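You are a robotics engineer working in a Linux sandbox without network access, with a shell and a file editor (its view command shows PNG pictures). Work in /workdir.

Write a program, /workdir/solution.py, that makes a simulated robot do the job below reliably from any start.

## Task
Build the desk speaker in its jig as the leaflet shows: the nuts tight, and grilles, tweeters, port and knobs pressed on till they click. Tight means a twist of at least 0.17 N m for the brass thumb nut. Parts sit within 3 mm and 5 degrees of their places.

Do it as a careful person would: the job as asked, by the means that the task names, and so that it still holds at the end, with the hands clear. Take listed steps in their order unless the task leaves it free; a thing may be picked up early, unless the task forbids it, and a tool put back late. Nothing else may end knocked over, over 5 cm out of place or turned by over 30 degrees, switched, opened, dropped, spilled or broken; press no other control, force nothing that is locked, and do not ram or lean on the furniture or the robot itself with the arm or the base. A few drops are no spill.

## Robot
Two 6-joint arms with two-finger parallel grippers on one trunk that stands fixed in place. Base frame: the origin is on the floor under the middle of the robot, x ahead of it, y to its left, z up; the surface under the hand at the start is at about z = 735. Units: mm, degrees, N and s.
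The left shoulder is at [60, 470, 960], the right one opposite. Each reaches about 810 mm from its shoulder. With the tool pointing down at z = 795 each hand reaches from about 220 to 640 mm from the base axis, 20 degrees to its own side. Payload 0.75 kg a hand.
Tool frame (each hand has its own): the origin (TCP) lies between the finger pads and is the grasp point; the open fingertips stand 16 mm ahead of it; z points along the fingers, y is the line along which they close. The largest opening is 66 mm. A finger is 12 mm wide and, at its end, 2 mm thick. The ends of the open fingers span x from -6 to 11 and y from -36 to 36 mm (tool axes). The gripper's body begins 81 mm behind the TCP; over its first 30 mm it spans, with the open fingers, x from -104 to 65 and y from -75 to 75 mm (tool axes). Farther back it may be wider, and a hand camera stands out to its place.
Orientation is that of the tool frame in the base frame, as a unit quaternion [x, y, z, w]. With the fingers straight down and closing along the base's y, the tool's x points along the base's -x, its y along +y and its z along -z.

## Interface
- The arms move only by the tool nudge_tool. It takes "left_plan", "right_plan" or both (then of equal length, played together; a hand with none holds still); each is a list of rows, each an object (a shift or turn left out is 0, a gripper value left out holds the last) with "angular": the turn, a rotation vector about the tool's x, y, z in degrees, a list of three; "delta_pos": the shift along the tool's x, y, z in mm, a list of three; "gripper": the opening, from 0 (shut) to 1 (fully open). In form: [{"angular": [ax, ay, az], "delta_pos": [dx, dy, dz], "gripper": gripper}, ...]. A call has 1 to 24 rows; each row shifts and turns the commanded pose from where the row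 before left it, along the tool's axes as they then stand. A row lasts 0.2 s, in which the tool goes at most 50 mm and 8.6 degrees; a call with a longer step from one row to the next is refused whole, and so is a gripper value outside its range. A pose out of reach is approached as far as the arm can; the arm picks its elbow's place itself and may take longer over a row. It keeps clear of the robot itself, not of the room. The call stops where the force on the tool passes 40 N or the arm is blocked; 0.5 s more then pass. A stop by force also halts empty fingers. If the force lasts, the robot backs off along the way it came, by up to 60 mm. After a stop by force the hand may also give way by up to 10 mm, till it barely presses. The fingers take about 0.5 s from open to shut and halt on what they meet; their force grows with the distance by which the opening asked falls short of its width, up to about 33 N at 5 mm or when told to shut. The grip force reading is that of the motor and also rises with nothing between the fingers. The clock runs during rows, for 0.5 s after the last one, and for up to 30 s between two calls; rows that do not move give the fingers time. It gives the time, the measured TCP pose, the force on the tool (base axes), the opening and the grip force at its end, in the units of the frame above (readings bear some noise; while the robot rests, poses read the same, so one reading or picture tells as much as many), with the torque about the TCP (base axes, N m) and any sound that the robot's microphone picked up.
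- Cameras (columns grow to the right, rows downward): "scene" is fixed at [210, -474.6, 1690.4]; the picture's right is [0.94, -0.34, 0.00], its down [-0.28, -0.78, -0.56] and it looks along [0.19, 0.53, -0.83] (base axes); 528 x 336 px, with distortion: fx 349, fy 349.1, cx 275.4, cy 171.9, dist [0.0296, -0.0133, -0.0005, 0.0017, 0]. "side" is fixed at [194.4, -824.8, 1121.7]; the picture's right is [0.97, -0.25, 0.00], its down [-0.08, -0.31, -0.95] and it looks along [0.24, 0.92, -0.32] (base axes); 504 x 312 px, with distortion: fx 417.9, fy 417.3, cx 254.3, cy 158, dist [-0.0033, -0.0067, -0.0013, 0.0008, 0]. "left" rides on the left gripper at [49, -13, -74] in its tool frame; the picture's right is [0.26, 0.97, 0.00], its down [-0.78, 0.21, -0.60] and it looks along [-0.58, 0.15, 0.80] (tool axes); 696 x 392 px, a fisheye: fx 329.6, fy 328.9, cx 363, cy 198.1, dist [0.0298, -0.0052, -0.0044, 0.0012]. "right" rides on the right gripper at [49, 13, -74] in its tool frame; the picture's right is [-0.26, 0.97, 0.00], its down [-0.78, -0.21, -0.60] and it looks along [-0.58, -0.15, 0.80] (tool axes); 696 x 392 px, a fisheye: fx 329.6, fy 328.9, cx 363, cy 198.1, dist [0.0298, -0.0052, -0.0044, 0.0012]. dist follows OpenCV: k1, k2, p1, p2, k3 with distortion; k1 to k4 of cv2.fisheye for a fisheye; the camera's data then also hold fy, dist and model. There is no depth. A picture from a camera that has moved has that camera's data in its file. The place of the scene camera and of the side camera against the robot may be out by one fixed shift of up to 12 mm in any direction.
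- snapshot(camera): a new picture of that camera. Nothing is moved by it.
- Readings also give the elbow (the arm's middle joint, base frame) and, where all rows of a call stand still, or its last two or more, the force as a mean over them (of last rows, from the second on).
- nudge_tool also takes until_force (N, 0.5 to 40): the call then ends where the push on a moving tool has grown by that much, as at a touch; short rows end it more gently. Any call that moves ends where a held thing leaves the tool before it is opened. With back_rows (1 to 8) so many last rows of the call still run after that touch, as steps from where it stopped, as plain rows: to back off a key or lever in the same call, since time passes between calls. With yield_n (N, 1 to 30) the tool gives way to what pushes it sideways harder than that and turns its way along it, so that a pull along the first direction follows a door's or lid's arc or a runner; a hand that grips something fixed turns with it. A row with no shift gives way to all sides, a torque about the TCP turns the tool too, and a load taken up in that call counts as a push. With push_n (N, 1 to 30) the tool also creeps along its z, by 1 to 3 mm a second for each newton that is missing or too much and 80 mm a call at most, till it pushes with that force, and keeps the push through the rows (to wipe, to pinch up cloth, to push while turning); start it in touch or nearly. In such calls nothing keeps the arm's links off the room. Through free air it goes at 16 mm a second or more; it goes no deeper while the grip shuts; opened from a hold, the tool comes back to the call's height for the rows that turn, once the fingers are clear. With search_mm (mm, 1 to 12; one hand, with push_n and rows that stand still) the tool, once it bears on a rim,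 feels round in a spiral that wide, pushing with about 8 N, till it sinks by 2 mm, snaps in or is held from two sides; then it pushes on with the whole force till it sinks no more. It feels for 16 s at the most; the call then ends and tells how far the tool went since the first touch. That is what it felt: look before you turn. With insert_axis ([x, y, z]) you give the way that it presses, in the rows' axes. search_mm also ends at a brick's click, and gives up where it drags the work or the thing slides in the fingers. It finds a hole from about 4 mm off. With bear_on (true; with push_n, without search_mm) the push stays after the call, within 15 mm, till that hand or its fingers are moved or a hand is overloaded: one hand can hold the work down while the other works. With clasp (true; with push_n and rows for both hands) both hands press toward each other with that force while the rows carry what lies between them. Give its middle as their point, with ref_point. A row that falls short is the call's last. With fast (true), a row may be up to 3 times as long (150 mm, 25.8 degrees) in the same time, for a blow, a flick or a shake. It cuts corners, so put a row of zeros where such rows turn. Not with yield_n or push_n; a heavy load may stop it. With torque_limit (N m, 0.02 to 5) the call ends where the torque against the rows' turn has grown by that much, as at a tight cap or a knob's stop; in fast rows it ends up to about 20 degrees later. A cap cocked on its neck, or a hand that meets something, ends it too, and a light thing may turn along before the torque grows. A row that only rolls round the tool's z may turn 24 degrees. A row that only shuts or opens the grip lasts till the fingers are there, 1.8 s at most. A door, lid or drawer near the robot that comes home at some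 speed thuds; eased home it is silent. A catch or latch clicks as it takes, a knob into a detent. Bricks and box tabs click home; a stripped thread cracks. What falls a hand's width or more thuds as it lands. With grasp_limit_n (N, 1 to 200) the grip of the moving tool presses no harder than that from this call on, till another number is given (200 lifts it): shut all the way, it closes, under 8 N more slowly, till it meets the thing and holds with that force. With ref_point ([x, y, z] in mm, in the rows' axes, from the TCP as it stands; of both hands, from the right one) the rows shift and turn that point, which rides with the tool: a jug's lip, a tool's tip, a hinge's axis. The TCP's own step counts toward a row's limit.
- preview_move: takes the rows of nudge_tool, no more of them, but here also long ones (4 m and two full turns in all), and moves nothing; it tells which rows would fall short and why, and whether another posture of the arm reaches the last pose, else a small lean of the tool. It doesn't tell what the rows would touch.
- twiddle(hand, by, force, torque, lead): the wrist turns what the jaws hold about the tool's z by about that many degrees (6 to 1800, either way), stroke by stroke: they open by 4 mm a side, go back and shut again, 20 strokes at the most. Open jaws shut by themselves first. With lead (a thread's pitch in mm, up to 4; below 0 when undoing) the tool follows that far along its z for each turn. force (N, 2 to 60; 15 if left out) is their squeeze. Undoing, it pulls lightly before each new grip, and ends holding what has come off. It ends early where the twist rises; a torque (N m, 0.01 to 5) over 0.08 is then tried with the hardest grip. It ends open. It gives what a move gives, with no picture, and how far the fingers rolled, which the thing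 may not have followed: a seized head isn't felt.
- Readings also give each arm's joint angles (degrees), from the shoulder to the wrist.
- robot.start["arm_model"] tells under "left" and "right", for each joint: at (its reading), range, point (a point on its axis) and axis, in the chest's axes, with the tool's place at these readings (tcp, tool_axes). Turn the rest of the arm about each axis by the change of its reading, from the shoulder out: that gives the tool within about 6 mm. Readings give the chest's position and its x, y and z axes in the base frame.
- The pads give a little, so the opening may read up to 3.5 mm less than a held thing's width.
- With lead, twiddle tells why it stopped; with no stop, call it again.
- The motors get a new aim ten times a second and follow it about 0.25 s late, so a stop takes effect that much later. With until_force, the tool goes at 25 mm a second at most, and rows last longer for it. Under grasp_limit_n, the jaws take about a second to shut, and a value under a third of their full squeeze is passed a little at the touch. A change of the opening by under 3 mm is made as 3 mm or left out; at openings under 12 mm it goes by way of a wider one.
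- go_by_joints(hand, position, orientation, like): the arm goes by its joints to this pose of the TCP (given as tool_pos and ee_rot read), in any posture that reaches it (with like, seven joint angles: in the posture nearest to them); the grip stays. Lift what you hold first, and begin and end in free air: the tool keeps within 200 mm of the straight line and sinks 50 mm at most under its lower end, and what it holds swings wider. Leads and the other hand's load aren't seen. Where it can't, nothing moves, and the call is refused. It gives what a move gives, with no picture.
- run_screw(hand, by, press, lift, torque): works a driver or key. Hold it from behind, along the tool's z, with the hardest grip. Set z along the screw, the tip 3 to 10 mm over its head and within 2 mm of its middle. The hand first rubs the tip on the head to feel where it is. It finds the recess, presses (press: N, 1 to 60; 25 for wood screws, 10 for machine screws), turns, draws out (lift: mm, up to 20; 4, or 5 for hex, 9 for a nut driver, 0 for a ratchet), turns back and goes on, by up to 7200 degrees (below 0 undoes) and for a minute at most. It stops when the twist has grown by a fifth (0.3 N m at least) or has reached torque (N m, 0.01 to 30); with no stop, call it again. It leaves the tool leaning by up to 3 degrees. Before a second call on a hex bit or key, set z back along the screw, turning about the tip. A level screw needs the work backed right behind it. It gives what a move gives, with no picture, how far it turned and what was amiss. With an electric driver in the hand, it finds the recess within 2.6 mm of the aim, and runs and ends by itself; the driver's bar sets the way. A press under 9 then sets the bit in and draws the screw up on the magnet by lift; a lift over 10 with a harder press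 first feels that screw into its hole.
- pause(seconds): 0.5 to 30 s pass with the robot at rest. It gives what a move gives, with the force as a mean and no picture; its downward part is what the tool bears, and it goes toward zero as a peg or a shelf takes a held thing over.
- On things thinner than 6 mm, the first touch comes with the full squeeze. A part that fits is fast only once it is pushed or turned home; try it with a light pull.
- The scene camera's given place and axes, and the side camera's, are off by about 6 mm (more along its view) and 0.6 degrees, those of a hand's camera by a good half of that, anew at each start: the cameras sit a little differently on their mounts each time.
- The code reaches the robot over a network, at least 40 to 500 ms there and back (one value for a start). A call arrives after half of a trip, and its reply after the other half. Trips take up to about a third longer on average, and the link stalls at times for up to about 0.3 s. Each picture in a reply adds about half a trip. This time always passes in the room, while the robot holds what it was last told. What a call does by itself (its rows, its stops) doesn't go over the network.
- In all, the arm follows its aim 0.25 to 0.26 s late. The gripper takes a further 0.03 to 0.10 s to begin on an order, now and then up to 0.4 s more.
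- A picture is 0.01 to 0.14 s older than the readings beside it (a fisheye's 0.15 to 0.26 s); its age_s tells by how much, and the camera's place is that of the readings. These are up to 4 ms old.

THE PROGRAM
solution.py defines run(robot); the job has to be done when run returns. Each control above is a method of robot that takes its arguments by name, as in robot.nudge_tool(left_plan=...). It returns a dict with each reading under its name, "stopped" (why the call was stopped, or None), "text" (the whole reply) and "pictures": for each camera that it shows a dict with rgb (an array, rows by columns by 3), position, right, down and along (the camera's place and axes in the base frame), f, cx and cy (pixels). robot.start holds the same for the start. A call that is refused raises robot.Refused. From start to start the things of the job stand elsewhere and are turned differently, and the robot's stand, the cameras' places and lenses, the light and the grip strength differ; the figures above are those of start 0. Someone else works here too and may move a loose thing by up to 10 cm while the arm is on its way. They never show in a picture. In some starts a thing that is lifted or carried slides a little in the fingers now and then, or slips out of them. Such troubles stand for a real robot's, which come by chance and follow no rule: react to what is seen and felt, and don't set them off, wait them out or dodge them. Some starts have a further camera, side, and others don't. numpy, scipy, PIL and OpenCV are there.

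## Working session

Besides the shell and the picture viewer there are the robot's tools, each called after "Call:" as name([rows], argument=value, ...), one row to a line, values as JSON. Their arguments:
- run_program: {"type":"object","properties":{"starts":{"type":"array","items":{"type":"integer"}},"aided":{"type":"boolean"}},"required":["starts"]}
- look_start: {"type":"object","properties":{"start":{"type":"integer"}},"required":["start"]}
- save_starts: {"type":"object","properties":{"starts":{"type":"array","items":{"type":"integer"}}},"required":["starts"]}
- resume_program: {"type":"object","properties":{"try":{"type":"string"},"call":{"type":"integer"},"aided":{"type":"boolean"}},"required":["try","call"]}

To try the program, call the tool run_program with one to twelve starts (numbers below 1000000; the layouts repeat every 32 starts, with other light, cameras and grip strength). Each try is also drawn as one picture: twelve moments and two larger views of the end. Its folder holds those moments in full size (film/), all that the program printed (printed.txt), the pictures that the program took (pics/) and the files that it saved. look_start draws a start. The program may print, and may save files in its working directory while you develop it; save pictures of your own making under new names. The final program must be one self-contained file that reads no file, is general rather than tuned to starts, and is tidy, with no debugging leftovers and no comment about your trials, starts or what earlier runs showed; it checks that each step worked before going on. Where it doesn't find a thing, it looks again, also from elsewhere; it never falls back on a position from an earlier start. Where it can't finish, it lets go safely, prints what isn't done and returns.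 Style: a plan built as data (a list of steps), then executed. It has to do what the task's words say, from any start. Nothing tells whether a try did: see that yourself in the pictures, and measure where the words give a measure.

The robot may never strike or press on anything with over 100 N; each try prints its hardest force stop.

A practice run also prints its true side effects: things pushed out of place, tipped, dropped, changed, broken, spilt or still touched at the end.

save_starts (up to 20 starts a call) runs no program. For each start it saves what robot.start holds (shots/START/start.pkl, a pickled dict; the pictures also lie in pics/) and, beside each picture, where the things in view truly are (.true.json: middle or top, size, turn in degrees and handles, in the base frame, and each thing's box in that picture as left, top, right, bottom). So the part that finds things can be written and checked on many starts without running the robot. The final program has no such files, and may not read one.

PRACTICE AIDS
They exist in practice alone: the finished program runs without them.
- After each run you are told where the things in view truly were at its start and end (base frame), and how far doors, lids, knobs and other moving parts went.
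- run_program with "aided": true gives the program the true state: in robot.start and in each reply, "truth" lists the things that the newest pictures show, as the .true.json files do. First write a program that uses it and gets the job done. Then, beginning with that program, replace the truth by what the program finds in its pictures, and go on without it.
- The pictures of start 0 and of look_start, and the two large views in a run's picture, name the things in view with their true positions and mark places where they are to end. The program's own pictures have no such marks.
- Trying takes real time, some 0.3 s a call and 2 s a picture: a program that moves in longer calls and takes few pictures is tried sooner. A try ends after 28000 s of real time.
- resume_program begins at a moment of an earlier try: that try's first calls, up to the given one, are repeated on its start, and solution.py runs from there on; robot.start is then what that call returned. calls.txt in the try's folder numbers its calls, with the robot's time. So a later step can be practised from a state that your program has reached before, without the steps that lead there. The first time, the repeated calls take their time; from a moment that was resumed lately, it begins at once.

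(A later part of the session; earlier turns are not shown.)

```bash
cd /workdir; cat src/d_models.py src/e_kin.py
```

```text
# ---------------------------------------------------------------------------------------------
# The kit. Each part's origin is the middle of its underside, its axes are the cabinet's when fitted
# ---------------------------------------------------------------------------------------------

GREY, PLY, WALNUT, SHADOW = (165, 165, 162), (235, 190, 130), (125, 85, 55), (45, 35, 25)
BLACK, BRASS, SILVER, WHITE = (35, 33, 32), (215, 165, 45), (215, 215, 215), (235, 232, 222)
RED, GREEN, BLUE, FOAM = (200, 25, 28), (20, 125, 55), (15, 100, 200), (215, 200, 105)
STEEL = (150, 155, 147)

CABINET_FOOT = TABLE - 0.7
FLOOR, RIM, FACE, STUD_TOP, SHAFT_TOP = 8.8, 69.7, 78.7, 87.0, 89.8
END_WALL = 135.5
SIGNS = (1, -1)
STUDS = [(-50, 120), (50, 120), (-50, -120), (50, -120)]


def cabinet_solids():
    solids = [box((-61, 61), (-131, 131), (0, FLOOR), (200, 160, 110), False)]
    solids += [cylinder(x, y, (RIM, STUD_TOP), 5, SILVER) for x, y in STUDS]
    for s in SIGNS:
        solids += [box((s * 61, s * 70), (-140, 140), (0, RIM), WALNUT),
                   box((-61, 61), (s * 131, s * 140), (0, RIM), WALNUT),
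                   box((s * 60.99, s * 61), (-131, 131), (FLOOR, FLOOR + 0.01), WALNUT),
                   box((-61, 61), (s * 130.99, s * 131), (FLOOR, FLOOR + 0.01), WALNUT),
                   cylinder(16, s * 21, (FLOOR, 17.7), 4, (170, 115, 20)),
                   box((-48.2, -3.8), (s * 33.9, s * 36.7), (FLOOR, 16.3), BLACK),
                   box((-48.2, -45.4), (s * 14.4, s * 36.7), (FLOOR, 16.3), BLACK),
                   box((-6.6, -3.8), (s * 14.4, s * 36.7), (FLOOR, 16.3), BLACK)]
        for u in SIGNS:
            solids += [box((u * 39.3, u * 61), (s * 109.3, s * 131), (FLOOR, RIM), PLY)]
            solids += [box((u * 55.1, u * 61), (s * 42 + k * 3.4, s * 42 + k * 8.5), (FLOOR, 66.9), PLY)
                       for k in SIGNS]
    return solids


def baffle_solids(z=0.0):
    holes = [(-26, 0, 28)] + [(x, y, 6.3) for x, y in STUDS]
    for s in SIGNS:
        holes += [(-18, s * 78, 42), (38, s * 78, 24), (39, s * 16, 9)]
    return [box((-70, 70), (-140, 140), (z, z + 9), (245, 195, 125))] + [
        spot(x, y, z + 9, diameter, SHADOW) for x, y, diameter in holes]


def closed_cabinet_solids():
    return [box((-70, 70), (-140, 140), (0, RIM), WALNUT), *baffle_solids(RIM),
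            *[cylinder(x, y, (FACE, STUD_TOP), 5, SILVER) for x, y in STUDS],
            *[cylinder(39, s * 16, (FACE, SHAFT_TOP - 1), 6, STEEL) for s in SIGNS]]


def amplifier_solids():
    solids = [box(span(0, 44.4), span(0, 56.8), (0, 1.6), GREEN), box((-19.1, -5.1), span(0, 21.6), (1.6, 20.5), BLACK)]
    for s in SIGNS:
        solids += [box(span(8, 17.3), span(s * 16, 15.3), (1.6, 24.55), (60, 130, 85), False),
                   box(span(8, 17.3), span(s * 16, 15.3), (24.55, 24.6), WHITE),
                   cylinder(8, s * 16, (24.6, 78.5), 6, STEEL), spot(8, s * 16, 80.5, 4.2, WHITE),
                   spot(-15, s * 21, 1.6, 4.3, (75, 85, 72))]
    return solids


def pad_solids(width):
    return [box(span(0, 76.8), span(0, width - 1), (0, 28), FOAM)]


OUTWARD_PITCHES = (0, 8, 16, 20, 24, 28, 32, 40)
PITCHES = OUTWARD_PITCHES + (-10, -20, -30)


class Grip:
    """Where the fingertips go on a part, how the hand may be turned there, and what counts against it."""

    def __init__(self, point, width, yaws=(0,), leans=(0,), pitches=PITCHES, cost=0.0):
        self.point, self.width, self.cost = np.array(point, float), width, cost
        self.turns = list(product(yaws, pitches, leans))

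    def tool(self, yaw, pitch, lean):
        """The tool's pose in the part's axes, with the fingertips' lowest corner at the grip's height."""
        R = pointing(yaw, pitch, lean)
        return pose(self.point + TIP_HALF_WIDTH * abs(R[2, 0]) * UP - R @ TIP, R)


class Kind:
    """A sort of part.

    outline: the height and size of its plainest rim. period: the least turn that leaves it the same.
    foot: the height that it lies at in the kit. crisp: whether its edges tell how far away it is.
    rim: the opening at which the fingertips bear on its rim, to press it home."""

    def __init__(self, name, solids, outline, colour, period, grips, spacing=2.0,
                 foot=TABLE, weight=0.3, squeeze=200, crisp=True, plain=False, rim=None):
        self.name, self.shape, self.colour = name, Shape(solids, spacing, plain), np.array(colour, float)
        self.level, self.size, self.period, self.grips = outline[0], outline[1:], period, grips
        self.foot, self.weight, self.squeeze, self.crisp, self.rim = foot, weight, squeeze, crisp, rim
        self.round = len(self.size) == 1
        self.height = self.shape.high[2]
        self.radius = self.size[0] / 2 if self.round else float(np.hypot(*self.shape.high[:2]))
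        self.middle = self.height / 2 * UP


def round_kind(name, solids, level, diameter, colour, grip_height, rim=None):
    return Kind(name, solids, (level, diameter), colour, 15, [Grip((0, 0, grip_height), diameter)], 1.5, rim=rim)


CABINET = Kind("cabinet", cabinet_solids(), (RIM, 140, 280), (150, 110, 70), 180, [], 3.0)
CLOSED_CABINET = Shape(closed_cabinet_solids())
BAFFLE = Kind("baffle", baffle_solids(), (9, 140, 280), PLY, 360,
              [Grip((-53.8, 0, -1), 32.5, (90, -90), pitches=(0, 8, 16, 24, 30))], 3.0, foot=TABLE + 20, weight=2.0)
AMPLIFIER = Kind("amplifier", amplifier_solids(), (1.6, 44.4, 56.8), (70, 125, 85), 360,
                 [Grip((8, 0, 12), 47.4, (0, 180)), Grip((4, 0, 17), 47.4, (0, 180), cost=0.8)])
BATTERY = Kind("battery", [box(span(0, 34.7), span(0, 63.2), (1, 18.3), BLUE),
                           box(span(0, 16.4), span(0, 50.8), (18.3, 18.6), WHITE)],
               (17, 37, 66), (100, 150, 210), 180,
               [Grip((0, y, z), 37, (90,), cost=0.03 * abs(y) + 0.2 * (z - 9))
                for y in (0, 10, -10, 20, -20, 26, -26) for z in (9, 12)], weight=0.9)
# Held off its middle, a divider's near end shows to the camera.
DIVIDER = Kind("divider", [box(span(0, 119.6), span(0, 5.6), (0, 60), PLY)], (60, 120.8, 6), PLY, 180,
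               [Grip((-30, 0, 43), 6, pitches=OUTWARD_PITCHES)], foot=TABLE + 5, crisp=False, plain=True)
PAD = Kind("pad", pad_solids(46), (28, 78, 46), FOAM, 180,
           [Grip((x, 0, z), 44, leans=(-4, 0, 4), cost=0.02 * abs(x) + 0.4 * (z - 18))
            for x in (0, 7, -7, 14, -14) for z in (18, 21)], 3.0, weight=0.0, squeeze=6, crisp=False)
NUT = round_kind("nut", [cylinder(0, 0, (0, 3), 10, BRASS, False), cylinder(0, 0, (3, 12.2), 24.5, BRASS),
                         spot(0, 0, 12.2, 6, SHADOW)], 12.2, 24.5, BRASS, 3.0)
DRIVER = round_kind("driver", [cylinder(0, 0, (0, 11), 32, BLACK), cylinder(0, 0, (11, 16), 33, BLACK, False),
                               cylinder(0, 0, (16, 21), 38, BLACK, False), cylinder(0, 0, (21, 29.2), 51.5, SILVER)],
                    29.2, 51.5, SILVER, 22.0)
GRILLE = round_kind("grille", [cylinder(0, 0, (0, 14.2), 58, (45, 45, 45))], 14.2, 58, (60, 60, 60), 5.0, rim=50)
TWEETER = round_kind("tweeter", [cylinder(0, 0, (0, 10.5), 23, BLACK), cylinder(0, 0, (10.5, 19), 32.3, SILVER),
                                 spot(0, 0, 19, 21.4, (70, 68, 68))], 19, 32.3, (130, 130, 130), 11.5, rim=27)
PORT = round_kind("port", [cylinder(0, 0, (0, 35.4), 27.4, BLACK), cylinder(0, 0, (35.4, 42.1), 39, (50, 48, 46)),
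                           spot(0, 0, 42.1, 26.9, (12, 12, 12))], 42.1, 39, BLACK, 35.5, rim=31)
KNOB = round_kind("knob", [cylinder(0, 0, (0, 15.5), 20.2, RED)], 15.5, 20.2, RED, 5.0, rim=8)

RACK_SLOTS = (22, -22)
RACK = Shape([box(span(0, 84), (y + s * 3.5, y + s * 13), (-5, 18), WALNUT, False) for s in SIGNS for y in RACK_SLOTS])
FULL_RACK = Kind("divider rack", RACK.solids + [box(span(0, 120.8), span(y, 6), (0, 60), PLY) for y in RACK_SLOTS],
                 (60, 120.8, 50), (150, 115, 70), 180, [], 3.0, foot=DIVIDER.foot)
REST = Shape([box(span(0, 140), span(0, 280), (-20, -0.1), GREY)])
JIG = Shape([box((u * 45, u * 95), (s * 115, s * 165), (0, 20), PLY) for u in SIGNS for s in SIGNS])

# ---------------------------------------------------------------------------------------------
# The hand, in tool axes
# ---------------------------------------------------------------------------------------------

MIRROR = {"left": 1, "right": -1}
FULL_OPENING = 66.0
TIP = np.array([4.5, 0.0, 15.0])
TIP_HALF_WIDTH = 5.0
PINCH = TIP - 6 * UP
# Sections through a finger: z, its two ends along x, and its two faces outward of the opening.
FINGER = [(14.3, (-0.5, 9.5), (0.0, 1.8)), (-38.0, (-19.0, 20.1), (4.8, 22.9)),
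          (-50.0, (-23.5, 28.0), (5.0, 36.0)), (-81.0, (-34.0, 30.0), (6.0, 38.0))]
# The undersides of the left hand's body, its far bracket and its camera: two ends as x and z, and the span along y.
HAND_FACES = [((-32, -81), (34, -81), (-75, 75)), ((-32, -105), (-104, -98), (-25, 25)),
              ((34, -86), (57, -69), (-30, 1)), ((57, -69), (76, -85), (-30, 1))]


def finger_pieces(width):
    """The corners of the convex pieces of both fingers."""
    return [np.array([(x, s * (width / 2 + y), z) for z, xs, ys in pair for x in xs for y in ys])
            for s in SIGNS for pair in zip(FINGER, FINGER[1:])]


class FingerOutline:
    """The dark outline of the open fingers, as a hand's own camera sees it."""

    def __init__(self, width):
        (z0, x0, y0), (z1, x1, y1) = FINGER[:2]
        lines = [((x1[0], y1[0], z1), (x0[0], y0[0], z0), 18), ((x0[0], y0[0], z0), (x0[1], y0[0], z0), 4),
                 ((x0[1], y0[1] * 0.7, z0), (x1[1], y1[1], z1), 22)]
        rows = []
        for s in SIGNS:
            for start, end, count in lines:
                start, end = ((np.add(p, (0, width / 2, 0))) * (1, s, 1) for p in (start, end))
                along = np.linspace(0, 1, count + 2)[1:-1, None]
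                rows.append(np.c_[start + along * (end - start), np.tile(-s * unit(end - start), (count, 1))])
        self.rows = np.vstack(rows)

    def seen(self, view, T, others=(), most=None):
        return self.rows, unit(np.ones((len(self.rows), 3)))


def hand_points(side, width):
    """Points spread over the fingers and over the underside of the hand's body."""
    points = []
    for (z0, xs0, ys0), (z1, xs1, ys1) in zip(FINGER, FINGER[1:]):
        for s in np.linspace(0, 1, int((z0 - z1) / 3.5)):
            xs, ys = np.add(xs0, s * np.subtract(xs1, xs0)), np.add(ys0, s * np.subtract(ys1, ys0))
            points += [(x, sign * (width / 2 + y), z0 + s * (z1 - z0))
                       for x in np.linspace(*xs, 5) for y in ys for sign in SIGNS]
    for start, end, ys in HAND_FACES:
        points += [(x, MIRROR[side] * y, z) for x, z in np.linspace(start, end, 7)
                   for y in np.linspace(*ys, 5 + (ys[1] - ys[0]) // 12)]
    return np.array(points)

# ---------------------------------------------------------------------------------------------
# The arms' geometry, and what the cameras teach about where the hands truly are
# ---------------------------------------------------------------------------------------------

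SIDES = ("left", "right")
SHOULDER = {"left": np.array([60.0, 470.0, 960.0]), "right": np.array([60.0, -470.0, 960.0])}
UPPER_ARM, FOREARM, HAND = np.array([59.55, 0.0, 300.0]), 300.0, 199.7
LONGEST_STRETCH, STRAIGHTEST_ELBOW = 603.5, 26.0
JOINT_SIGNS = {"left": np.array([-1, 1, 1, -1, 1, -1]), "right": np.ones(6)}
FINGERS_DOWN = np.diag([-1.0, 1.0, -1.0])


def pointing(yaw=0.0, pitch=0.0, lean=0.0):
    """Fingers down, pitched away from the camera's side, leaning along the closing line."""
    return rot_z(yaw) @ rot((lean, 0, 0)) @ rot_y(-pitch) @ FINGERS_DOWN


def chain(side, q):
    """A point on each joint's axis, the axes, and the tool's pose."""
    waist = rot_z(q[0])
    upper = waist @ rot_y(q[1])
    fore = upper @ rot_y(q[2])
    rolled = fore @ rot_z(q[3])
    bent = rolled @ rot_y(q[4])
    elbow = SHOULDER[side] + upper @ UPPER_ARM
    wrist = elbow + FOREARM * fore[:, 2]
    points = np.array([SHOULDER[side], SHOULDER[side], elbow, wrist, wrist, wrist])
    axes = np.array([UP, waist[:, 1], waist[:, 1], fore[:, 2], rolled[:, 1], bent[:, 2]])
    return points, axes, pose(wrist + HAND * bent[:, 2], bent @ rot_z(q[5]))


def wrist_of(T):
    return T[:3, 3] - HAND * T[:3, 2]


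def stretch(side, T):
    return float(np.linalg.norm(wrist_of(T) - SHOULDER[side]))


def joints_of(side, T, longest=605.7):
    """The six joint angles that give the pose, or come nearest to it."""
    w = wrist_of(T) - SHOULDER[side]
    upper, crook = np.linalg.norm(UPPER_ARM), np.arctan2(UPPER_ARM[0], UPPER_ARM[2])
    cosine = (min(w @ w, longest ** 2) - upper ** 2 - FOREARM ** 2) / (2 * upper * FOREARM)
    bend = np.arccos(np.clip(cosine, -1, 1))
    lift = np.arctan2(np.hypot(w[0], w[1]), w[2]) - np.arctan2(FOREARM * np.sin(bend), upper + FOREARM * cosine)
    arm = np.degrees([np.arctan2(w[1], w[0]), lift - crook, bend + crook])
    M = (rot_z(arm[0]) @ rot_y(arm[1] + arm[2])).T @ T[:3, :3]
    hand = np.arctan2(M[1, 2], M[0, 2]), np.arccos(np.clip(M[2, 2], -1, 1)), np.arctan2(M[2, 1], -M[2, 0])
    return np.r_[arm, np.degrees(hand)]


def jacobian(side, q, point):
    """How a point of the hand shifts (mm) and turns (degrees) for a degree of each joint."""
    points, axes, _ = chain(side, q)
    return np.vstack([np.radians(np.cross(axes, point - points)).T, axes.T])


def blended_joints(side, angles, T):
    """The joint angles that best agree with their own coarse readings and with the tool's read pose."""
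    q = np.array(angles, float)[[0, 1, 3, 4, 5, 6]] * JOINT_SIGNS[side]
    tool = chain(side, q)[2]
    weights = 1 / np.array([0.06, 0.06, 0.06, 0.06, 0.06, 0.06])
    J = jacobian(side, q, tool[:3, 3]) * weights[:, None]
    return q + np.linalg.solve(J.T @ J + np.eye(6) / 0.035 ** 2, J.T @ (twist_between(tool, T, tool[:3, 3]) * weights))


def weight_torques(side, q):
    """The torque (N m) of the arm's own weight about each joint."""
    points, axes, tool = chain(side, q)
    centres = np.array([(points[1] + 2 * points[2]) / 3, (points[2] + points[3]) / 2, apply(tool, (-15, 0, -115))])
    masses = np.array([0.8, 0.75, 0.9]) * (np.array([1, 2, 5]) >= np.arange(6)[:, None])
    arms = masses @ centres - masses.sum(1)[:, None] * points
    return 0.00981 * (arms[:, 0] * axes[:, 1] - arms[:, 1] * axes[:, 0])


def picture_pose(picture):
    axes = np.array([picture["right"], picture["down"], picture["along"]], float).T
    return pose(picture["position"], Rotation.from_matrix(axes).as_matrix())


class Calibration:
    """A Kalman filter over each arm's joint offsets, its sag, its camera's turn, and the cabinet's place."""

    ARM_GUESS = [0, 0, 0, 0, 0, 0, 0, 0, -0.3, 0, -0.15, 0]
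    ARM_DOUBT = [2.0, 1.5, 2.0, 2.0, 2.0, 2.0, 0.12, 0.2, 0.5, 0.3, 0.3, 0.3]
    MISFIT = np.diag(np.square([0.7, 0.7, 0.7, 0.15, 0.15, 0.15]))
    USUAL_TORQUES = np.array([7.5, 3.5, 0.15])

    def __init__(self):
        self.x = np.r_[self.ARM_GUESS * 2, 0.0, 0.0, 0.0]
        self.P = np.diag(np.square(self.ARM_DOUBT * 2 + [30.0, 30.0, 5.0]))
        self.mount = {}

    def _own(self, side, x=None):
        return (self.x if x is None else x)[12 * SIDES.index(side):][:12]

    def _errors(self, side, q, x=None):
        own = self._own(side, x)
        errors = own[:6].copy()
        errors[[1, 2, 4]] += own[6:9] * (weight_torques(side, q)[[1, 2, 4]] - self.USUAL_TORQUES)
        return errors

    def tool(self, side, q, x=None):
        """The true pose of the tool when the joints read q."""
        return chain(side, q + self._errors(side, q, x))[2]

    def camera(self, side, q, x=None):
        return self.tool(side, q, x) @ turned(self.mount[side], rot(self._own(side, x)[9:]), TIP)

    def joints(self, side, T):
        """What the joints read when the tool is truly at T."""
        true = joints_of(side, T, LONGEST_STRETCH)
        return true - self._errors(side, true - self._errors(side, true))

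    def longest(self, side):
        """How far the wrist truly is from the shoulder at the straightest that the elbow goes."""
        return stretch(side, chain(side, np.array([0, 0, STRAIGHTEST_ELBOW + self._own(side)[2], 0, 0, 0]))[2])

    def cabinet(self, x=None):
        x = self.x if x is None else x
        return upright(x[24], x[25], CABINET_FOOT, x[26])

    def _sighting(self, side, q, x, seen):
        camera = self.camera(side, q, x)
        return twist_between(self.cabinet(x), camera @ seen, camera[:3, 3])

    def _slopes(self, side, q, x, seen):
        now = self._sighting(side, q, x, seen)
        H = np.zeros((6, 27))
        for i in [*range(12 * SIDES.index(side), 12 * SIDES.index(side) + 12), 24, 25, 26]:
            H[:, i] = (self._sighting(side, q, x + 0.01 * np.eye(27)[i], seen) - now) * 100
        return now, H

    def doubt(self, side, q):
        """The covariance of where the cabinet shows, as a twist about the camera."""
        H = self._slopes(side, q, self.x, inv(self.camera(side, q)) @ self.cabinet())[1]
        return H @ self.P @ H.T + self.MISFIT

    def learn(self, side, q, seen, information):
        """Takes in a sighting: the cabinet's pose in the camera's axes."""
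        noise = np.linalg.inv(information + 1e-3 * np.eye(6)) + self.MISFIT
        x = self.x
        for _ in range(3):
            miss, H = self._slopes(side, q, x, seen)
            gain = self.P @ H.T @ np.linalg.inv(H @ self.P @ H.T + noise)
            x = self.x + gain @ (H @ (x - self.x) - miss)
        self.x, self.P = x, self.P - gain @ H @ self.P


def find_mount(pictures, given):
    """The camera's true pose in tool axes, from where the open fingers stay dark in its pictures."""
    view = View(dict(pictures[0], rgb=np.max([picture["rgb"] for picture in pictures], 0)), given)
    fingers, best = FingerOutline(FULL_OPENING), Fit(pose())
    for start in sorted(product(range(-12, 13, 3), repeat=3), key=np.linalg.norm)[:400]:
        fit = view.fit(fingers, pose(start), [3.5, 3.5, 3.5, 0.25, 0.25, 0.25], view.eye, (), (12, 8, 5, 3, 2), pose())
        best = max(best, fit, key=lambda fit: fit.share)
        if best.share > 0.97:
            break
    trace("mount", best.share, twist_between(given, inv(best.T) @ given, TIP))
    return inv(best.T) @ given
```

```bash
cd /workdir; cat src/f_find.py src/g_arms.py
```

```text
# ---------------------------------------------------------------------------------------------
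# Finding parts in a picture
# ---------------------------------------------------------------------------------------------

class Plan:
    """A picture redrawn from above for one height, with the direction of its edges."""

    def __init__(self, view, z, region, step):
        (x0, x1), (y0, y1) = region
        self.origin, self.step = np.array([x0, y0]), step
        columns, rows = int((x1 - x0) / step / 8) + 1, int((y1 - y0) / step / 8) + 1
        x, y = np.meshgrid(x0 + step * (8 * np.arange(columns) + 3.5), y0 + step * (8 * np.arange(rows) + 3.5))
        pixels = view.project(np.dstack([x, y, z + 0 * x])).astype(np.float32)
        pixels = cv2.resize(pixels, (8 * columns, 8 * rows), interpolation=cv2.INTER_LINEAR)
        self.image = cv2.GaussianBlur(cv2.remap(view.image, pixels, None, cv2.INTER_LINEAR), (0, 0), 0.7)
        self.shown = cv2.erode(cv2.remap(view.free, pixels, None, cv2.INTER_NEAREST), np.ones((3, 3)))
        dx, dy = (cv2.Sobel(self.image, cv2.CV_32F, a, 1 - a) / 8 for a in (1, 0))
        xx, xy, yy = (dx * dx).sum(2), (dx * dy).sum(2), (dy * dy).sum(2)
        faint = np.square(0.018 * (np.linalg.norm(self.image, axis=2) + 60))
        self.field = [part * self.shown / (xx + yy + faint) for part in (xx - yy, 2 * xy)]

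    def outline_scores(self, size, yaw):
        """How well an outline of this size and turn matches the edges about each place."""
        if len(size) == 1:
            normal = np.linspace(0, 2 * np.pi, 90, False)
            points = size[0] / 2 * np.c_[np.cos(normal), np.sin(normal)]
        else:
            a, b = (np.arange(-length / 2 + 1, length / 2, 1.0) for length in size)
            points = np.vstack([np.c_[a, 0 * a + s * size[1] / 2] for s in SIGNS]
                               + [np.c_[0 * b + s * size[0] / 2, b] for s in SIGNS]) @ rot_z(yaw)[:2, :2].T
            normal = np.radians(yaw + np.r_[np.full(2 * len(a), 90), np.zeros(2 * len(b))])
        cells = np.rint(points / self.step).astype(int)
        half = np.abs(cells).max()
        total = 0
        for field, weights in zip(self.field, (np.cos(2 * normal), np.sin(2 * normal))):
            kernel = np.zeros((2 * half + 1, 2 * half + 1), np.float32)
            np.add.at(kernel, (cells[:, 1] + half, cells[:, 0] + half), weights / len(points))
            total = total + cv2.filter2D(field, -1, kernel, borderType=cv2.BORDER_CONSTANT)
        return total


def colour_gap(seen, expected):
    """How unlike two colours are: hue counts for much, brightness for little."""
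    a, b = np.log(seen + 25), np.log(expected + 25)
    light = (a - b).mean(-1)
    hue = np.linalg.norm(a - b - light[..., None], axis=-1)
    vivid = np.linalg.norm(b - b.mean(-1, keepdims=True), axis=-1)
    return np.hypot(hue / (0.22 + 0.55 * vivid), light / 0.9)


def white_balance(view):
    """The gains that make the table look grey."""
    colours = view.image[::4, ::4][view.free[::4, ::4] > 0]
    dull = colours[(np.ptp(colours, axis=1) < 0.16 * colours.max(1)) & (colours.mean(1) > 70)]
    return np.array(GREY) / np.median(dull, 0) if len(dull) > 200 else np.ones(3)


def likeness(view, shape, T, others=()):
    """The share of the shape's pixels in sight that have its colours, and the share in sight."""
    ends = np.array([shape.low, shape.high])
    corners = view.project(apply(T, [(x, y, z) for x in ends[:, 0] for y in ends[:, 1] for z in ends[:, 2]]))
    pixels = np.dstack(np.meshgrid(*np.linspace(corners.min(0), corners.max(0), 28).T)).reshape(-1, 2)
    rays = view.rays(pixels)
    whole = np.isfinite(shape.cast(apply(inv(T), view.eye), rays @ T[:3, :3])[0])
    _, colours, which = cast_scene([(shape, T), *others], view.eye, rays)
    shown = (which == 0) & view.shows(pixels)
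    if shown.sum() < 5:
        return 0.0, 0.0
    gaps = colour_gap(view.sample(pixels[shown]) * view.gains, colours[shown])
    return float(np.mean(1 / (1 + gaps ** 4))), shown.sum() / whole.sum()


def candidates(view, kind, region, foot=TABLE, yaws=None, most=6, free=lambda T: True):
    """Places where the picture shows the outline and the colour of a kind of part."""
    step = 3.0 if kind.radius > 100 else 1.5
    plan = Plan(view, foot + kind.level, region, step)
    inner = max(3, int(0.6 * min(kind.size) / step))
    fitting = colour_gap(cv2.blur(plan.image, (inner, inner)) * view.gains, kind.colour) < 1.6
    if not (fitting & (plan.shown > 0)).any():
        return []
    if yaws is None:
        yaws = [0] if kind.round else np.arange(0, 180, max(3, 300 / kind.radius))
    scores = np.array([plan.outline_scores(kind.size, yaw) for yaw in yaws])
    best = scores.max(0) * fitting
    apart = 2 * int(max(8, min(kind.size) / 3) / step) + 1
    peaks = np.argwhere((best == cv2.dilate(best, np.ones((apart, apart)))) & (best > 0.2))
    found = [(best[v, u], upright(*(plan.origin + step * np.array([u, v])), foot, yaws[scores[:, v, u].argmax()]))
             for v, u in peaks[np.argsort(-best[tuple(peaks.T)])[:8 * most]]]
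    return [(score, T) for score, T in found if free(T)][:most]

# ---------------------------------------------------------------------------------------------
# Moving the soft arms
# ---------------------------------------------------------------------------------------------

JOINT_STIFFNESS = np.array([0.75, 4.6, 4.0, 0.18, 0.7, 0.18])  # N m a degree
TRAVEL, GENTLE, CREEP = 32.0, 12.0, 3.5  # millimetres a row
TURN_SPEED = 6.5  # degrees a row
MOST_ROLL, LEAST_BEND, MOST_SPIN = 125.0, 22.0, 165.0  # of the wrist's three joints
MOST_ROWS = 24
NO_FORCE = np.zeros(3)


class Trouble(Exception):
    """Something did not go as planned."""


class Lost(Trouble):
    """A part is not where it was thought to be."""


def joint_lag(side, q, heading):
    """How far each joint's command has to lead it while it moves in its heading."""
    weight = weight_torques(side, q)
    sag = np.array([0, -0.14, 0, 0, 0, 0]) - weight * (0, 0.126, 0.125, 0.3, 0.2, 0)
    return sag + heading * np.array([0.15, 0.18 + 0.083 * weight[1], 0.36, 0.15, 0.17, 0.14])


def lead_for(side, q, force, point):
    """How far each joint's command has to lead it for a point of the hand to press with that force."""
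    J = jacobian(side, q, apply(chain(side, q)[2], point))
    return np.degrees(J[:3].T @ force) / 1000 / JOINT_STIFFNESS


def yaw_and_tilt(T):
    R = T[:3, :3] @ FINGERS_DOWN
    return yaw_of(R), rotvec(rot_z(-yaw_of(R)) @ R)


def within_reach(side, T, longest):
    """The pose, drawn level toward the shoulder till the arm reaches it."""
    w = wrist_of(T) - SHOULDER[side]
    excess = np.hypot(w[0], w[1]) - np.sqrt(max(longest ** 2 - w[2] ** 2, 1))
    return shifted(T, -max(excess, 0) * unit(w * (1, 1, 0)))


def strain(side, path):
    """By how many degrees a path takes the wrist nearer to its limits than it is at the ends."""
    roll, bend, spin = np.array([joints_of(side, path(s))[3:] for s in np.linspace(0, 1, 17)]).T
    excess = np.array([np.abs(roll) - MOST_ROLL, LEAST_BEND - bend, np.abs(np.unwrap(spin, period=360)) - MOST_SPIN])
    return np.maximum(excess.max(1) - np.maximum(excess[:, [0, -1]].max(1), 0), 0).sum() + 360 * (excess[2, -1] > 20)


def straight(side, A, B, longest):
    """The path from A to B. The hand turns the way round that its wrist allows, if need be pointing down meanwhile."""
    (yaw_a, tilt_a), (yaw_b, tilt_b) = yaw_and_tilt(A), yaw_and_tilt(B)

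    def path(turn, righting):
        def at(s):
            tilt = (tilt_a + s * (tilt_b - tilt_a)) * (1 - righting * np.sin(np.pi * s))
            R = rot_z(yaw_a + s * turn) @ rot(tilt) @ FINGERS_DOWN
            return within_reach(side, pose(A[:3, 3] + s * (B[:3, 3] - A[:3, 3]), R), longest)
        return at

    short = wrap(yaw_b - yaw_a)
    paths = [path(turn, righting) for turn in (short, short - np.copysign(360, short)) for righting in (0, 0.5, 1)]
    return paths[0] if strain(side, paths[0]) < 1 else min(paths, key=lambda at: round(strain(side, at)))


def paced(path, speed, turn_speed=TURN_SPEED):
    """Poses along a path, one for each row, in runs that start and end softly."""
    marks = np.linspace(0, 1, 21)
    poses = [path(s) for s in marks]
    steps = [twist_between(A, B, A[:3, 3]) for A, B in zip(poses, poses[1:])]
    effort = np.cumsum([0] + [max(np.linalg.norm(step[:3]) / speed, np.linalg.norm(step[3:]) / turn_speed, 1e-6)
                              for step in steps])
    runs = int(np.ceil(effort[-1] / 18))
    count = int(np.ceil(effort[-1] / runs + 1.6))
    ramp = np.minimum(np.arange(count), np.arange(count)[::-1]) + 1
    share = np.cumsum(np.minimum(ramp / 3, 1))
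    return [[path(s) for s in np.interp((run + share / share[-1]) / runs * effort[-1], effort, marks)]
            for run in range(runs)]


class Motion:
    """The rows of one hand's move. Each joint's command leads it by its friction, its sag and the force to be borne."""

    def __init__(self, arms, side, fast=False):
        self.arms, self.side, self.fast, self.rows = arms, side, fast, []
        self.aim, self.reached, self.heading = arms.aim[side], arms.joints(side), np.zeros(6)

    def to(self, T, force=NO_FORCE, point=TIP):
        """Takes the tool to a true pose, where a point of the hand presses with a force."""
        side, (weight, middle) = self.side, self.arms.load[self.side]
        q = self.arms.calibration.joints(side, T)
        push = lead_for(side, q, force, point)
        moving = np.abs(q - self.reached) > 0.025
        self.heading = np.where(moving, np.sign(q - self.reached), np.where(np.abs(push) > 0.4, np.sign(push), self.heading))
        self.reached = np.where(moving, q, self.reached)
        goal = chain(side, q + joint_lag(side, q, self.heading) + lead_for(side, q, weight * UP, middle) + push)[2]
        step = twist_between(self.aim, goal, self.aim[:3, 3])
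        count = int(max(np.linalg.norm(step[:3]) / 49, np.linalg.norm(step[3:]) / 8.5) / (3 if self.fast else 1)) + 1
        for left in range(count, 0, -1):
            step = inv(self.aim) @ goal
            shift, turn = np.round(step[:3, 3] / left, 1), np.round(rotvec(step[:3, :3]) / left, 2)
            self.rows.append({"delta_pos": shift.tolist(), "angular": turn.tolist()})
            self.aim = self.aim @ pose(shift, rot(turn))
        return self

    def through(self, poses, force=NO_FORCE, point=TIP):
        for T in poses:
            self.to(T, force, point)
        return self

    def grip(self, opening, wait=True):
        """Sets the opening, in a row of its own or along with the first one."""
        if wait:
            self.rows.append({})
        self.rows[-1 if wait else 0]["gripper"] = float(np.clip(opening / FULL_OPENING, 0, 1))
        return self

    def rest(self, count):
        self.rows += [{} for _ in range(count)]
        return self


class Arms:
    """Keeps the arms' readings and commands, and takes the hands to true poses."""

    def __init__(self, robot):
        self.robot, self.reply = robot, robot.start
        self.calibration = Calibration()
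        self.given = {side: inv(self.reading(side)) @ picture_pose(robot.start["pictures"][side]) for side in SIDES}
        self.aim = {side: self.reading(side) for side in SIDES}
        self.anchored = dict.fromkeys(SIDES, False)
        self.load = dict.fromkeys(SIDES, (0.0, TIP))
        self.gripped = dict.fromkeys(SIDES)
        self.snaps = 0

    def reading(self, side):
        return pose(self.reply[side + "_tool_pos"], Rotation.from_quat(self.reply[side + "_ee_rot"]).as_matrix())

    def joints(self, side):
        return blended_joints(side, self.reply[side + "_joint angles"], self.reading(side))

    def tool(self, side):
        return self.calibration.tool(side, self.joints(side))

    def width(self, side):
        return float(self.reply[side + "_width"])

    def twist(self, side):
        """The clockwise torque about the upright that the last joint is bearing."""
        along = self.reading(side)[:3, 2]
        return float(np.dot(self.reply[side + "_torque"], along) / along[2])

    def call(self, control, **arguments):
        try:
            self.reply = getattr(self.robot, control)(**arguments)
        except self.robot.Refused as refusal:
            raise Trouble(f"{control} was refused: {refusal}") from refusal
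        self.snaps += "snap" in self.reply["text"] or "click" in self.reply["text"]

    def anchor(self, side):
        """Puts the command at a known pose after a stop has moved it. The hand has to be in free air."""
        if self.anchored[side] and self.joints(side)[4] > 0:
            return
        q = joints_of(side, self.reading(side))
        T = chain(side, q + joint_lag(side, q, np.zeros(6)))[2]
        position, orientation = T[:3, 3].round(1), Rotation.from_matrix(T[:3, :3]).as_quat().round(3)
        with suppress(Trouble):
            self.call("go_by_joints", hand=side, position=position.tolist(), orientation=orientation.tolist(),
                      like=np.insert(q * JOINT_SIGNS[side], 2, 0).round(1).tolist())
            self.aim[side], self.anchored[side] = pose(position, Rotation.from_quat(orientation).as_matrix()), True

    def play(self, *motions, **options):
        """Runs the hands' motions together. Tells whether all rows ran."""
        length = max(len(motion.rows) for motion in motions)
        if any(motion.fast for motion in motions):
            options["fast"] = True
        for motion in motions:
            self.aim[motion.side] = motion.rest(length - len(motion.rows)).aim
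        for first in range(0, length, MOST_ROWS):
            self.call("nudge_tool", **options, **{
                motion.side + "_plan": motion.rows[first:first + MOST_ROWS] for motion in motions})
            stopped = self.reply["stopped"] or "out of reach" in self.reply["text"]
            for side in (motion.side for motion in motions):
                if stopped:
                    self.aim[side], self.anchored[side] = self.reading(side), False
                if self.gripped[side] and (self.width(side) < 0.6 * self.gripped[side]
                                           or "left the tool" in self.reply["text"]):
                    self.unload(side)
                    raise Lost("it slipped out of the fingers")
            if stopped:
                return False
        return True

    def unload(self, side):
        self.load[side], self.gripped[side] = (0.0, TIP), None

    def path(self, side, A, B):
        return straight(side, A, B, self.calibration.longest(side))

    def follow(self, side, path, speed, opening=None, rest=0, force=NO_FORCE, point=TIP):
        runs = paced(path, speed)
        for run in runs:
            motion = Motion(self, side).through(run, force, point).rest(rest if run is runs[-1] else 0)
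            if not self.play(motion if opening is None else motion.grip(opening, wait=False)):
                return False
        return True

    def go(self, side, T, speed=TRAVEL, **options):
        """Moves a hand straight to a true pose. Tells whether nothing stopped it."""
        return self.follow(side, self.path(side, self.tool(side), T), speed, **options)

    def go_both(self, goals, rest=0):
        self.play(*[Motion(self, side).through(sum(paced(self.path(side, self.tool(side), goal), TRAVEL), [])).rest(rest)
                    for side, goal in goals.items()])

    def rise(self, side, height, speed=GENTLE, **options):
        return self.go(side, lifted(self.tool(side), height), speed, **options)

    def press(self, side, forces, point):
        """Bears down at a point of the hand, harder by stages till something snaps. Tells whether it did."""
        snaps, last = self.snaps, 2.0
        for force in forces:
            here, motion = self.tool(side), Motion(self, side)
            for share in np.linspace(last, force, int((force - last) / 2.5) + 2)[1:]:
                motion.to(here, -share * UP, point)
            ran, last = self.play(motion.rest(2)), force
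            trace("press", force, twist_between(here, self.tool(side), apply(here, point)), self.reply[side + "_force"])
            if self.snaps > snaps or not ran:
                break
        if ran:
            here, motion = self.tool(side), Motion(self, side)
            for share in np.linspace(last, 0, int(last / 5) + 2)[1:]:
                motion.to(here, -share * UP, point)
            self.play(motion.rest(1))
        return self.snaps > snaps

    def snapshot(self, side):
        """A picture of a hand's camera. The hand has to be at rest."""
        try:
            return self.robot.snapshot(camera=side)["pictures"][side]
        except self.robot.Refused as refusal:
            raise Trouble(f"no picture: {refusal}") from refusal

    def look(self, side, picture=None):
        return HandView(self.calibration, side, picture or self.snapshot(side), self.given[side], self.width(side))


class HandView(View):
    """A picture with the joint readings that it was taken at, and with the fingers masked."""

    def __init__(self, calibration, side, picture, given, width):
        self.side, self.q = side, joints_of(side, picture_pose(picture) @ inv(given))
        super().__init__(picture, calibration.camera(side, self.q))
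        self.tool = calibration.tool(side, self.q)
        for corners in finger_pieces(width):
            self.hide(apply(self.tool, corners))
        self.gains = white_balance(self)

    def recalibrate(self, calibration):
        self.T, self.tool = calibration.camera(self.side, self.q), calibration.tool(self.side, self.q)
```

```bash
cd /workdir; cat src/h_bench.py src/i_plan.py
```

```text
# ---------------------------------------------------------------------------------------------
# The bench: what lies where
# ---------------------------------------------------------------------------------------------

CABINET_REGION = ((300, 700), (-250, 320))
KIT_REGION = ((-250, 170), (-545, 520))  # from the cabinet; another job's things lie beyond
STANDS_BEGIN, TRUNK_FRONT = 165.0, 185.0
# In the order in which they are looked for: how many the kit has, and the least quality of a sighting.
KIT = {BAFFLE: (1, 0.42), GRILLE: (2, 0.42), TWEETER: (2, 0.45), NUT: (4, 0.5), KNOB: (2, 0.45), BATTERY: (1, 0.3),
       PORT: (1, 0.52), DRIVER: (2, 0.45), AMPLIFIER: (1, 0.3), FULL_RACK: (1, 0.35), PAD: (2, 0.45)}


class Part:
    def __init__(self, kind, T):
        self.kind, self.T, self.fitted = kind, T, False


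def covers(shape, T, point, margin):
    """Whether a point lies within a margin of a shape's footprint."""
    local = apply(inv(T), point)[:2]
    if not len(shape.boxes):
        return np.linalg.norm(local) < shape.high[0] + margin
    return bool(np.all((local > shape.low[:2] - margin) & (local < shape.high[:2] + margin)))


def quality(view, kind, fit, others):
    like, in_sight = likeness(view, kind.shape, fit.T, others)
    return fit.share * like * min(1.0, in_sight / 0.6)


def sightings(view, kind, region, others, foot=None, taken=()):
    """The poses at which a picture shows a part of this kind, each with its quality."""
    def free(T):
        return not any(covers(shape, U, T[:3, 3], 0.6 * min(kind.size) / 2) for shape, U in taken)

    found = []
    for _, T in candidates(view, kind, region, kind.foot if foot is None else foot, free=free):
        leeway = [5, 5, 1.5, 0.3, 0.3, 0.01 if kind.round else 6]
        fits = [view.fit(kind.shape, T @ upright(0, 0, 0, yaw), leeway, None, others, (4, 3, 2))
                for yaw in ((0, 180) if kind.period == 360 else (0,))]
        found.append(max(((quality(view, kind, fit, others), fit.T) for fit in fits), key=lambda pair: pair[0]))
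    return found


def best_places(found, least, apart):
    """Joins the sightings of one thing. Those that several pictures agree on come first."""
    places = []
    for score, T in sorted(found, key=lambda pair: -pair[0]):
        twin = next((place for place in places if distance(place[1], T) < apart), None)
        if twin is not None:
            twin[0].append(score)
        elif score > least:
            places.append(([score], T))
    places.sort(key=lambda place: -place[0][0] - 0.3 * sum(place[0][1:2]))
    trace("places", [(np.round(scores[:3], 2).tolist(), T[:2, 3].round().tolist()) for scores, T in places])
    return [T for _, T in places]


class Bench:
    def __init__(self, calibration):
        self.calibration, self.parts, self.fixtures, self.host = calibration, [], [], CABINET.shape

    @property
    def cabinet(self):
        return self.calibration.cabinet()

    def loose(self, kind):
        return [part for part in self.parts if part.kind is kind and not part.fitted]

    def lacking(self):
        return [kind for kind, (count, _) in KIT.items()
                if len(self.loose(DIVIDER if kind is FULL_RACK else kind)) < count]

    def others(self, *without):
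        """The parts as pairs of shape and pose."""
        return [(part.kind.shape, part.T) for part in self.parts if part not in without]

    def things(self, *without):
        return [(self.host, self.cabinet), *self.others(*without)]

    def mark_fitted(self, part, seat):
        """Once the baffle is on, it and what it covers count as the cabinet."""
        part.fitted, part.T = True, self.cabinet @ seat
        if part.kind is BAFFLE:
            self.host, self.parts = CLOSED_CABINET, [part for part in self.parts if not part.fitted]

    def region(self):
        return np.array(KIT_REGION) + self.cabinet[:2, 3:]

    def find_cabinet(self, views):
        fits = [(view.search(CABINET.shape, T, [12, 12, 12, 4, 4, 4], view.eye, 16), view) for view in views
                for _, T in candidates(view, CABINET, CABINET_REGION, yaws=np.arange(-30, 31, 3), most=3)]
        fit, view = max(fits, key=lambda pair: pair[0].share * min(pair[0].count, 400), default=(Fit(None), None))
        trace("cabinet", fit.share, fit.count)
        if fit.share < 0.62 or fit.count < 200:
            return False
        self.calibration.x[24:] = *fit.T[:2, 3], yaw_of(fit.T)
        self.calibration.learn(view.side, view.q, inv(view.T) @ fit.T, fit.information)
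        return True

    def calibrate(self, views):
        """Learns the arms' errors from where the empty cabinet shows in the pictures."""
        for view in sorted(views, key=lambda view: np.linalg.norm(view.eye - self.cabinet[:3, 3])):
            view.recalibrate(self.calibration)
            fit = view.search(CABINET.shape, self.cabinet, [12, 12, 12, 4, 4, 4], view.eye, 50)
            trace("calibrate", view.side, fit.share, fit.count, twist_between(self.cabinet, fit.T, view.eye))
            if fit.share > 0.55 and fit.count > 100:
                self.calibration.learn(view.side, view.q, inv(view.T) @ fit.T, fit.information)

    def find_parts(self, views):
        """Adds the parts that are still lacking, as far as the pictures show them."""
        for view in views:
            view.recalibrate(self.calibration)
        for kind in self.lacking():
            least = KIT[kind][1]
            region, things = self.region(), self.things()
            if kind.foot > TABLE or kind is PAD:
                region[0, 1] -= 45
            found = [pair for view in views for pair in sightings(view, kind, region, things, taken=things + self.fixtures)]
            trace("kind", kind.name)
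            for T in best_places(found, least, max(14, 0.4 * min(kind.size))):
                if kind in self.lacking() and not any(
                        covers(kind.shape, part.T, T[:3, 3], 12) for part in self.loose(kind)):
                    self.add(kind, upright(*T[:2, 3], kind.foot, yaw_of(T)))

    def find_stray(self, view, kind, near):
        """Adds a part that the picture shows about a place: on the table, on its stand, or in or on the cabinet."""
        things, region = self.things(), near[:2, None] + (-150, 150)
        found = [pair for foot in {TABLE, kind.foot}
                 for pair in sightings(view, kind, region, things, foot, things + self.fixtures * (foot == TABLE))]
        inner = CABINET_FOOT + (FACE if self.host is CLOSED_CABINET else FLOOR)
        found += [(score, T) for score, T in sightings(view, kind, region, things, inner, things[1:])
                  if covers(self.host, self.cabinet, T[:3, 3], 0)]
        places = best_places(found, KIT.get(kind, KIT[FULL_RACK])[1], 14)
        self.parts += [Part(kind, levelled(T)) for T in places[:1]]
        return bool(places)

    def add(self, kind, T):
        if kind is FULL_RACK:
            self.fixtures.append((RACK, T))
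            self.parts += [Part(DIVIDER, T @ pose((0, y, 0))) for y in RACK_SLOTS]
        else:
            self.fixtures += [(REST, T)] if kind is BAFFLE else []
            self.parts.append(Part(kind, T))

    def relief(self, *without):
        return Relief(self.things(*without) + self.fixtures + [(JIG, self.cabinet)], self.cabinet[0, 3] + STANDS_BEGIN)


class Relief:
    """A map of the heights of the things on the bench, as they are and grown by some margins."""

    CORNER, CELLS = np.array([100, -800]), (750, 1600)
    MARGINS, PENALTIES = (0, 2, 5, 11), np.array([20.0, 3.0, 1.2, 0.5])

    def __init__(self, things, stands):
        self.stands = stands
        heights = np.full(self.CELLS[::-1], TABLE - 1, np.float32)
        tops = [(apply(T, size[5] * UP)[2], self._outline(kind, size, T))
                for shape, T in things for kind, size, _, _ in shape.solids]
        for top, outline in sorted(tops, key=lambda pair: pair[0]):
            cv2.fillConvexPoly(heights, np.rint(16 * (outline - self.CORNER)).astype(np.int32), float(top), shift=4)
        self.heights = np.array([cv2.dilate(heights, cv2.getStructuringElement(cv2.MORPH_ELLIPSE, (2 * m + 1,) * 2))
                                 for m in self.MARGINS])

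    @staticmethod
    def _outline(kind, size, T):
        if kind == "box":
            return apply(T, size[[[0, 1, 5], [3, 1, 5], [3, 4, 5], [0, 4, 5]]])[:, :2]
        angle = np.linspace(0, 2 * np.pi, 20, False)
        return apply(T, size[[0, 1, 5]] + size[3] * np.c_[np.cos(angle), np.sin(angle), 0 * angle])[:, :2]

    def depths(self, points):
        """How far the points lie below the surface at the most, for each margin."""
        cells = np.clip(np.rint(points[:, :2] - self.CORNER).astype(int), 0, np.array(self.CELLS) - 1)
        return (self.heights[:, cells[:, 1], cells[:, 0]] - points[:, 2]).max(1)

    def top_under(self, point):
        """The height of the highest thing within a hand's breadth of a point."""
        return float(self.depths(point * (1, 1, 0) + np.array([(x, y, 0) for x in (-40, 0, 40) for y in (-40, 0, 40)]))[-1])

    def overreach(self, points):
        """How far the points reach into where the leaflet and the other stands may be."""
        high = points[points[:, 2] > TABLE + 30]
        return (high[:, 0] - self.stands - np.minimum(0.3 * (high[:, 2] - TABLE), 35)).max(initial=0)

    def penalty(self, points):
        """What it counts against a pose that its points come near things, the stands or the trunk."""
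        near = 0.08 * max(0, TRUNK_FRONT - points[:, 0].min())
        return self.PENALTIES @ np.clip(self.depths(points) / 8, 0, 5) ** 0.5 + 0.15 * self.overreach(points) + near

# ---------------------------------------------------------------------------------------------
# Choosing how to hold a part, and by which way it gets to its place
# ---------------------------------------------------------------------------------------------

PICK_SLACK, RELEASE_SLACK = 11.0, 6.0
RELAY_COST = 5.0
LONGEST_STROKE = 240
BACKED_OFF = pose((15, 0, -70))


class Slant:
    """A turn of a part about its lowest corner, with a shift that keeps that corner off the walls till it is so deep."""

    def __init__(self, corner, turn, shift, depth=0.0):
        self.corner, self.turn, self.shift = (np.array(vector, float) for vector in (corner, turn, shift))
        self.depth = depth

    def pose(self, turn=1.0, shift=1.0):
        return shifted(turned(pose(), rot(turn * self.turn), self.corner), shift * self.shift)


SQUARE = Slant((0, 0, 0), (0, 0, 0), (0, 0, 0))


class Step:
    """A part and its seat in the cabinet's axes.

    entry: how far over the seat it may first touch. finish: how it is fixed there.
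    release: how it lies in the seat when it is let go. slant: how it is held to get one corner in first.
    hover: where it is held for the first look, from its first touch. stop: another seat to change grip in.
    slack: how far aside of the seat it may show at the end."""

    def __init__(self, kind, seat, entry=0.0, finish="set_down", release=SQUARE, slant=SQUARE, hover=(0, 0, 9),
                 stop=None, slack=4.5):
        self.kind, self.entry, self.finish, self.slant, self.slack = kind, entry, finish, slant, slack
        self.seat, self.hover = pose(seat) if np.ndim(seat) == 1 else seat, np.array(hover, float)
        self.release = self.seat @ release.pose()
        self.stop = stop and Step(kind, stop, entry, finish, release, slant, hover)

    def approach(self, cabinet):
        return shifted(cabinet @ self.release @ self.slant.pose(), self.entry * UP + self.hover)


class Hold:
    """A hand on a part. G is the tool's pose in the part's axes; stroke is how far it can turn the part in its seat."""

    def __init__(self, side, grip, turn):
        self.side, self.grip, self.pitch, self.stroke = side, grip, turn[1], 0
        self.G = self.planned = grip.tool(*turn)
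        self.cost = grip.cost + 0.05 * max(self.pitch, -2 * self.pitch) + 0.1 * abs(turn[2])


class Leg:
    """One carry, to a step's seat. At each end the part counts as turned within its symmetry as the hold needs."""

    def __init__(self, cost, hold=None, step=None, first_turn=None, last_turn=None):
        self.cost, self.hold, self.step, self.first_turn, self.last_turn = cost, hold, step, first_turn, last_turn


def posture_cost(side, T, longest):
    """What it counts against a pose that the arm is near its limits there."""
    spare = longest - stretch(side, T)
    if spare < 2:
        return np.inf
    _, lift, elbow, roll, bend, spin = joints_of(side, T)
    if lift > 67.5 or elbow > 165 or abs(roll) > 115 or not 24 < bend < 118 or abs(spin) > 158:
        return np.inf
    return max(0, 16 - spare) / 6 + max(0, lift - 63) / 4 + max(0, 50 - bend) / 12 + (spin / 110) ** 2


def shortlist(table):
    """The two cheapest holds for each arm and pitch, the cheapest first."""
    holds = []
    for hold in sorted(table, key=lambda hold: table[hold][0]):
        if sum((other.side, other.pitch) == (hold.side, hold.pitch) for other in holds) < 2:
            holds.append(hold)
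    return holds


class Planner:
    """Its tables give, for each hold that works at a place, the cost and the part's best turn for it."""

    def __init__(self, bench, part):
        self.bench, self.part, self.kind, self.relief = bench, part, part.kind, bench.relief(part)
        self.longest = {side: bench.calibration.longest(side) for side in SIDES}
        self.turns = [upright(0, 0, 0, -yaw) for yaw in range(0, 360, self.kind.period)]
        self.points = {(side, slack): hand_points(side, min(FULL_OPENING, self.kind.grips[0].width + slack))
                       for side in SIDES for slack in (PICK_SLACK, RELEASE_SLACK)}

    def cost(self, hold, T, approach, slack, bound=np.inf):
        side, grasp = hold.side, T @ hold.G
        cost = posture_cost(side, approach @ hold.G, self.longest[side]) + hold.cost
        if cost >= bound or any(np.isinf(posture_cost(side, U, self.longest[side])) for U in (grasp, grasp @ BACKED_OFF)):
            return np.inf
        return cost + self.relief.penalty(apply(grasp, self.points[side, slack]))

    def table(self, holds, T, approach, slack):
        table = {}
        for hold in holds:
            for turn in self.turns:
                bound = table.get(hold, (np.inf,))[0]
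                cost = self.cost(hold, T @ turn, approach @ turn, slack, bound)
                if cost < bound:
                    table[hold] = cost, turn
        return table

    def taking(self, holds, T):
        return self.table(holds, T, lifted(T, self.kind.height + 10), PICK_SLACK)

    def giving(self, holds, step):
        cabinet = self.bench.cabinet
        if step.finish == "screw_on":
            return self.turning(holds, cabinet @ step.release, step.approach(cabinet))
        return self.table(holds, cabinet @ step.release, step.approach(cabinet), RELEASE_SLACK)

    def turning(self, holds, T, approach):
        """For a nut, the best turn is the one from which the hand can go on clockwise the farthest."""
        table = {}
        for hold in holds:
            costs = [self.cost(hold, T @ turn, approach @ turn, PICK_SLACK) for turn in self.turns] * 2
            spins = [joints_of(hold.side, T @ turn @ hold.G)[5] for turn in self.turns] * 2
            for first, turn in enumerate(self.turns):
                for last in range(first + 1, first + LONGEST_STROKE // self.kind.period + 1):
                    if abs(spins[last] - spins[last - 1]) > 60:
                        break
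                    stroke = (last - first) * self.kind.period
                    cost = max(costs[first:last + 1]) + 500 / stroke
                    if cost < table.get(hold, (np.inf,))[0]:
                        table[hold], hold.stroke = (cost, turn), stroke
        return table

    def stops(self, step):
        """Where the part may be put down for a while: a free seat, or a free place on the table between the arms."""
        cabinet = self.bench.cabinet
        seats = [stop for stop in [step.stop]
                 if stop and all(distance(part.T, cabinet @ stop.seat) > 20 for part in self.bench.parts)]
        if self.kind.foot > TABLE:
            return seats
        angle = np.linspace(0, 2 * np.pi, 24, False)
        disc = np.vstack([r * np.c_[np.cos(angle), np.sin(angle), 0 * angle]
                          for r in np.linspace(0, self.kind.radius, 5)])
        spots = [upright(cabinet[0, 3] - back, aside, TABLE) for aside in sorted(range(-200, 201, 20), key=abs)
                 for back in (190, 165, 140, 115)]
        chosen = []
        for T in spots:
            if all(distance(T, U) > 30 for U in chosen) and self.relief.depths(apply(T, disc))[-1] < 0:
                chosen.append(T)
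        return seats + [Step(self.kind, inv(cabinet) @ T @ upright(0, 0, 0, yaw), hover=(0, 0, 14))
                        for T in chosen[:12] for yaw in range(0, self.kind.period, 30)]

    def first_leg(self, step):
        """The first carry of the best way to a step's seat, straight or by a stop where the grip is changed."""
        holds = [Hold(side, grip, turn) for side in SIDES for grip in self.kind.grips for turn in grip.turns]
        taking, giving = self.taking(holds, self.part.T), self.giving(holds, step)
        best = min((Leg(taking[hold][0] + giving[hold][0], hold, step, taking[hold][1], giving[hold][1])
                    for hold in taking if hold in giving), key=lambda leg: leg.cost, default=Leg(np.inf))
        first, second = shortlist(taking), shortlist(giving)
        if first and second and best.cost > taking[first[0]][0] + giving[second[0]][0] + RELAY_COST:
            for stop in self.stops(step):
                again = self.taking(second, self.bench.cabinet @ stop.seat)
                onward = RELAY_COST + min((again[hold][0] + giving[hold][0] for hold in again), default=np.inf)
                for hold, (cost, turn) in self.giving(first, stop).items():
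                    if taking[hold][0] + cost + onward < best.cost:
                        best = Leg(taking[hold][0] + cost + onward, hold, stop, taking[hold][1], turn)
        return best
```

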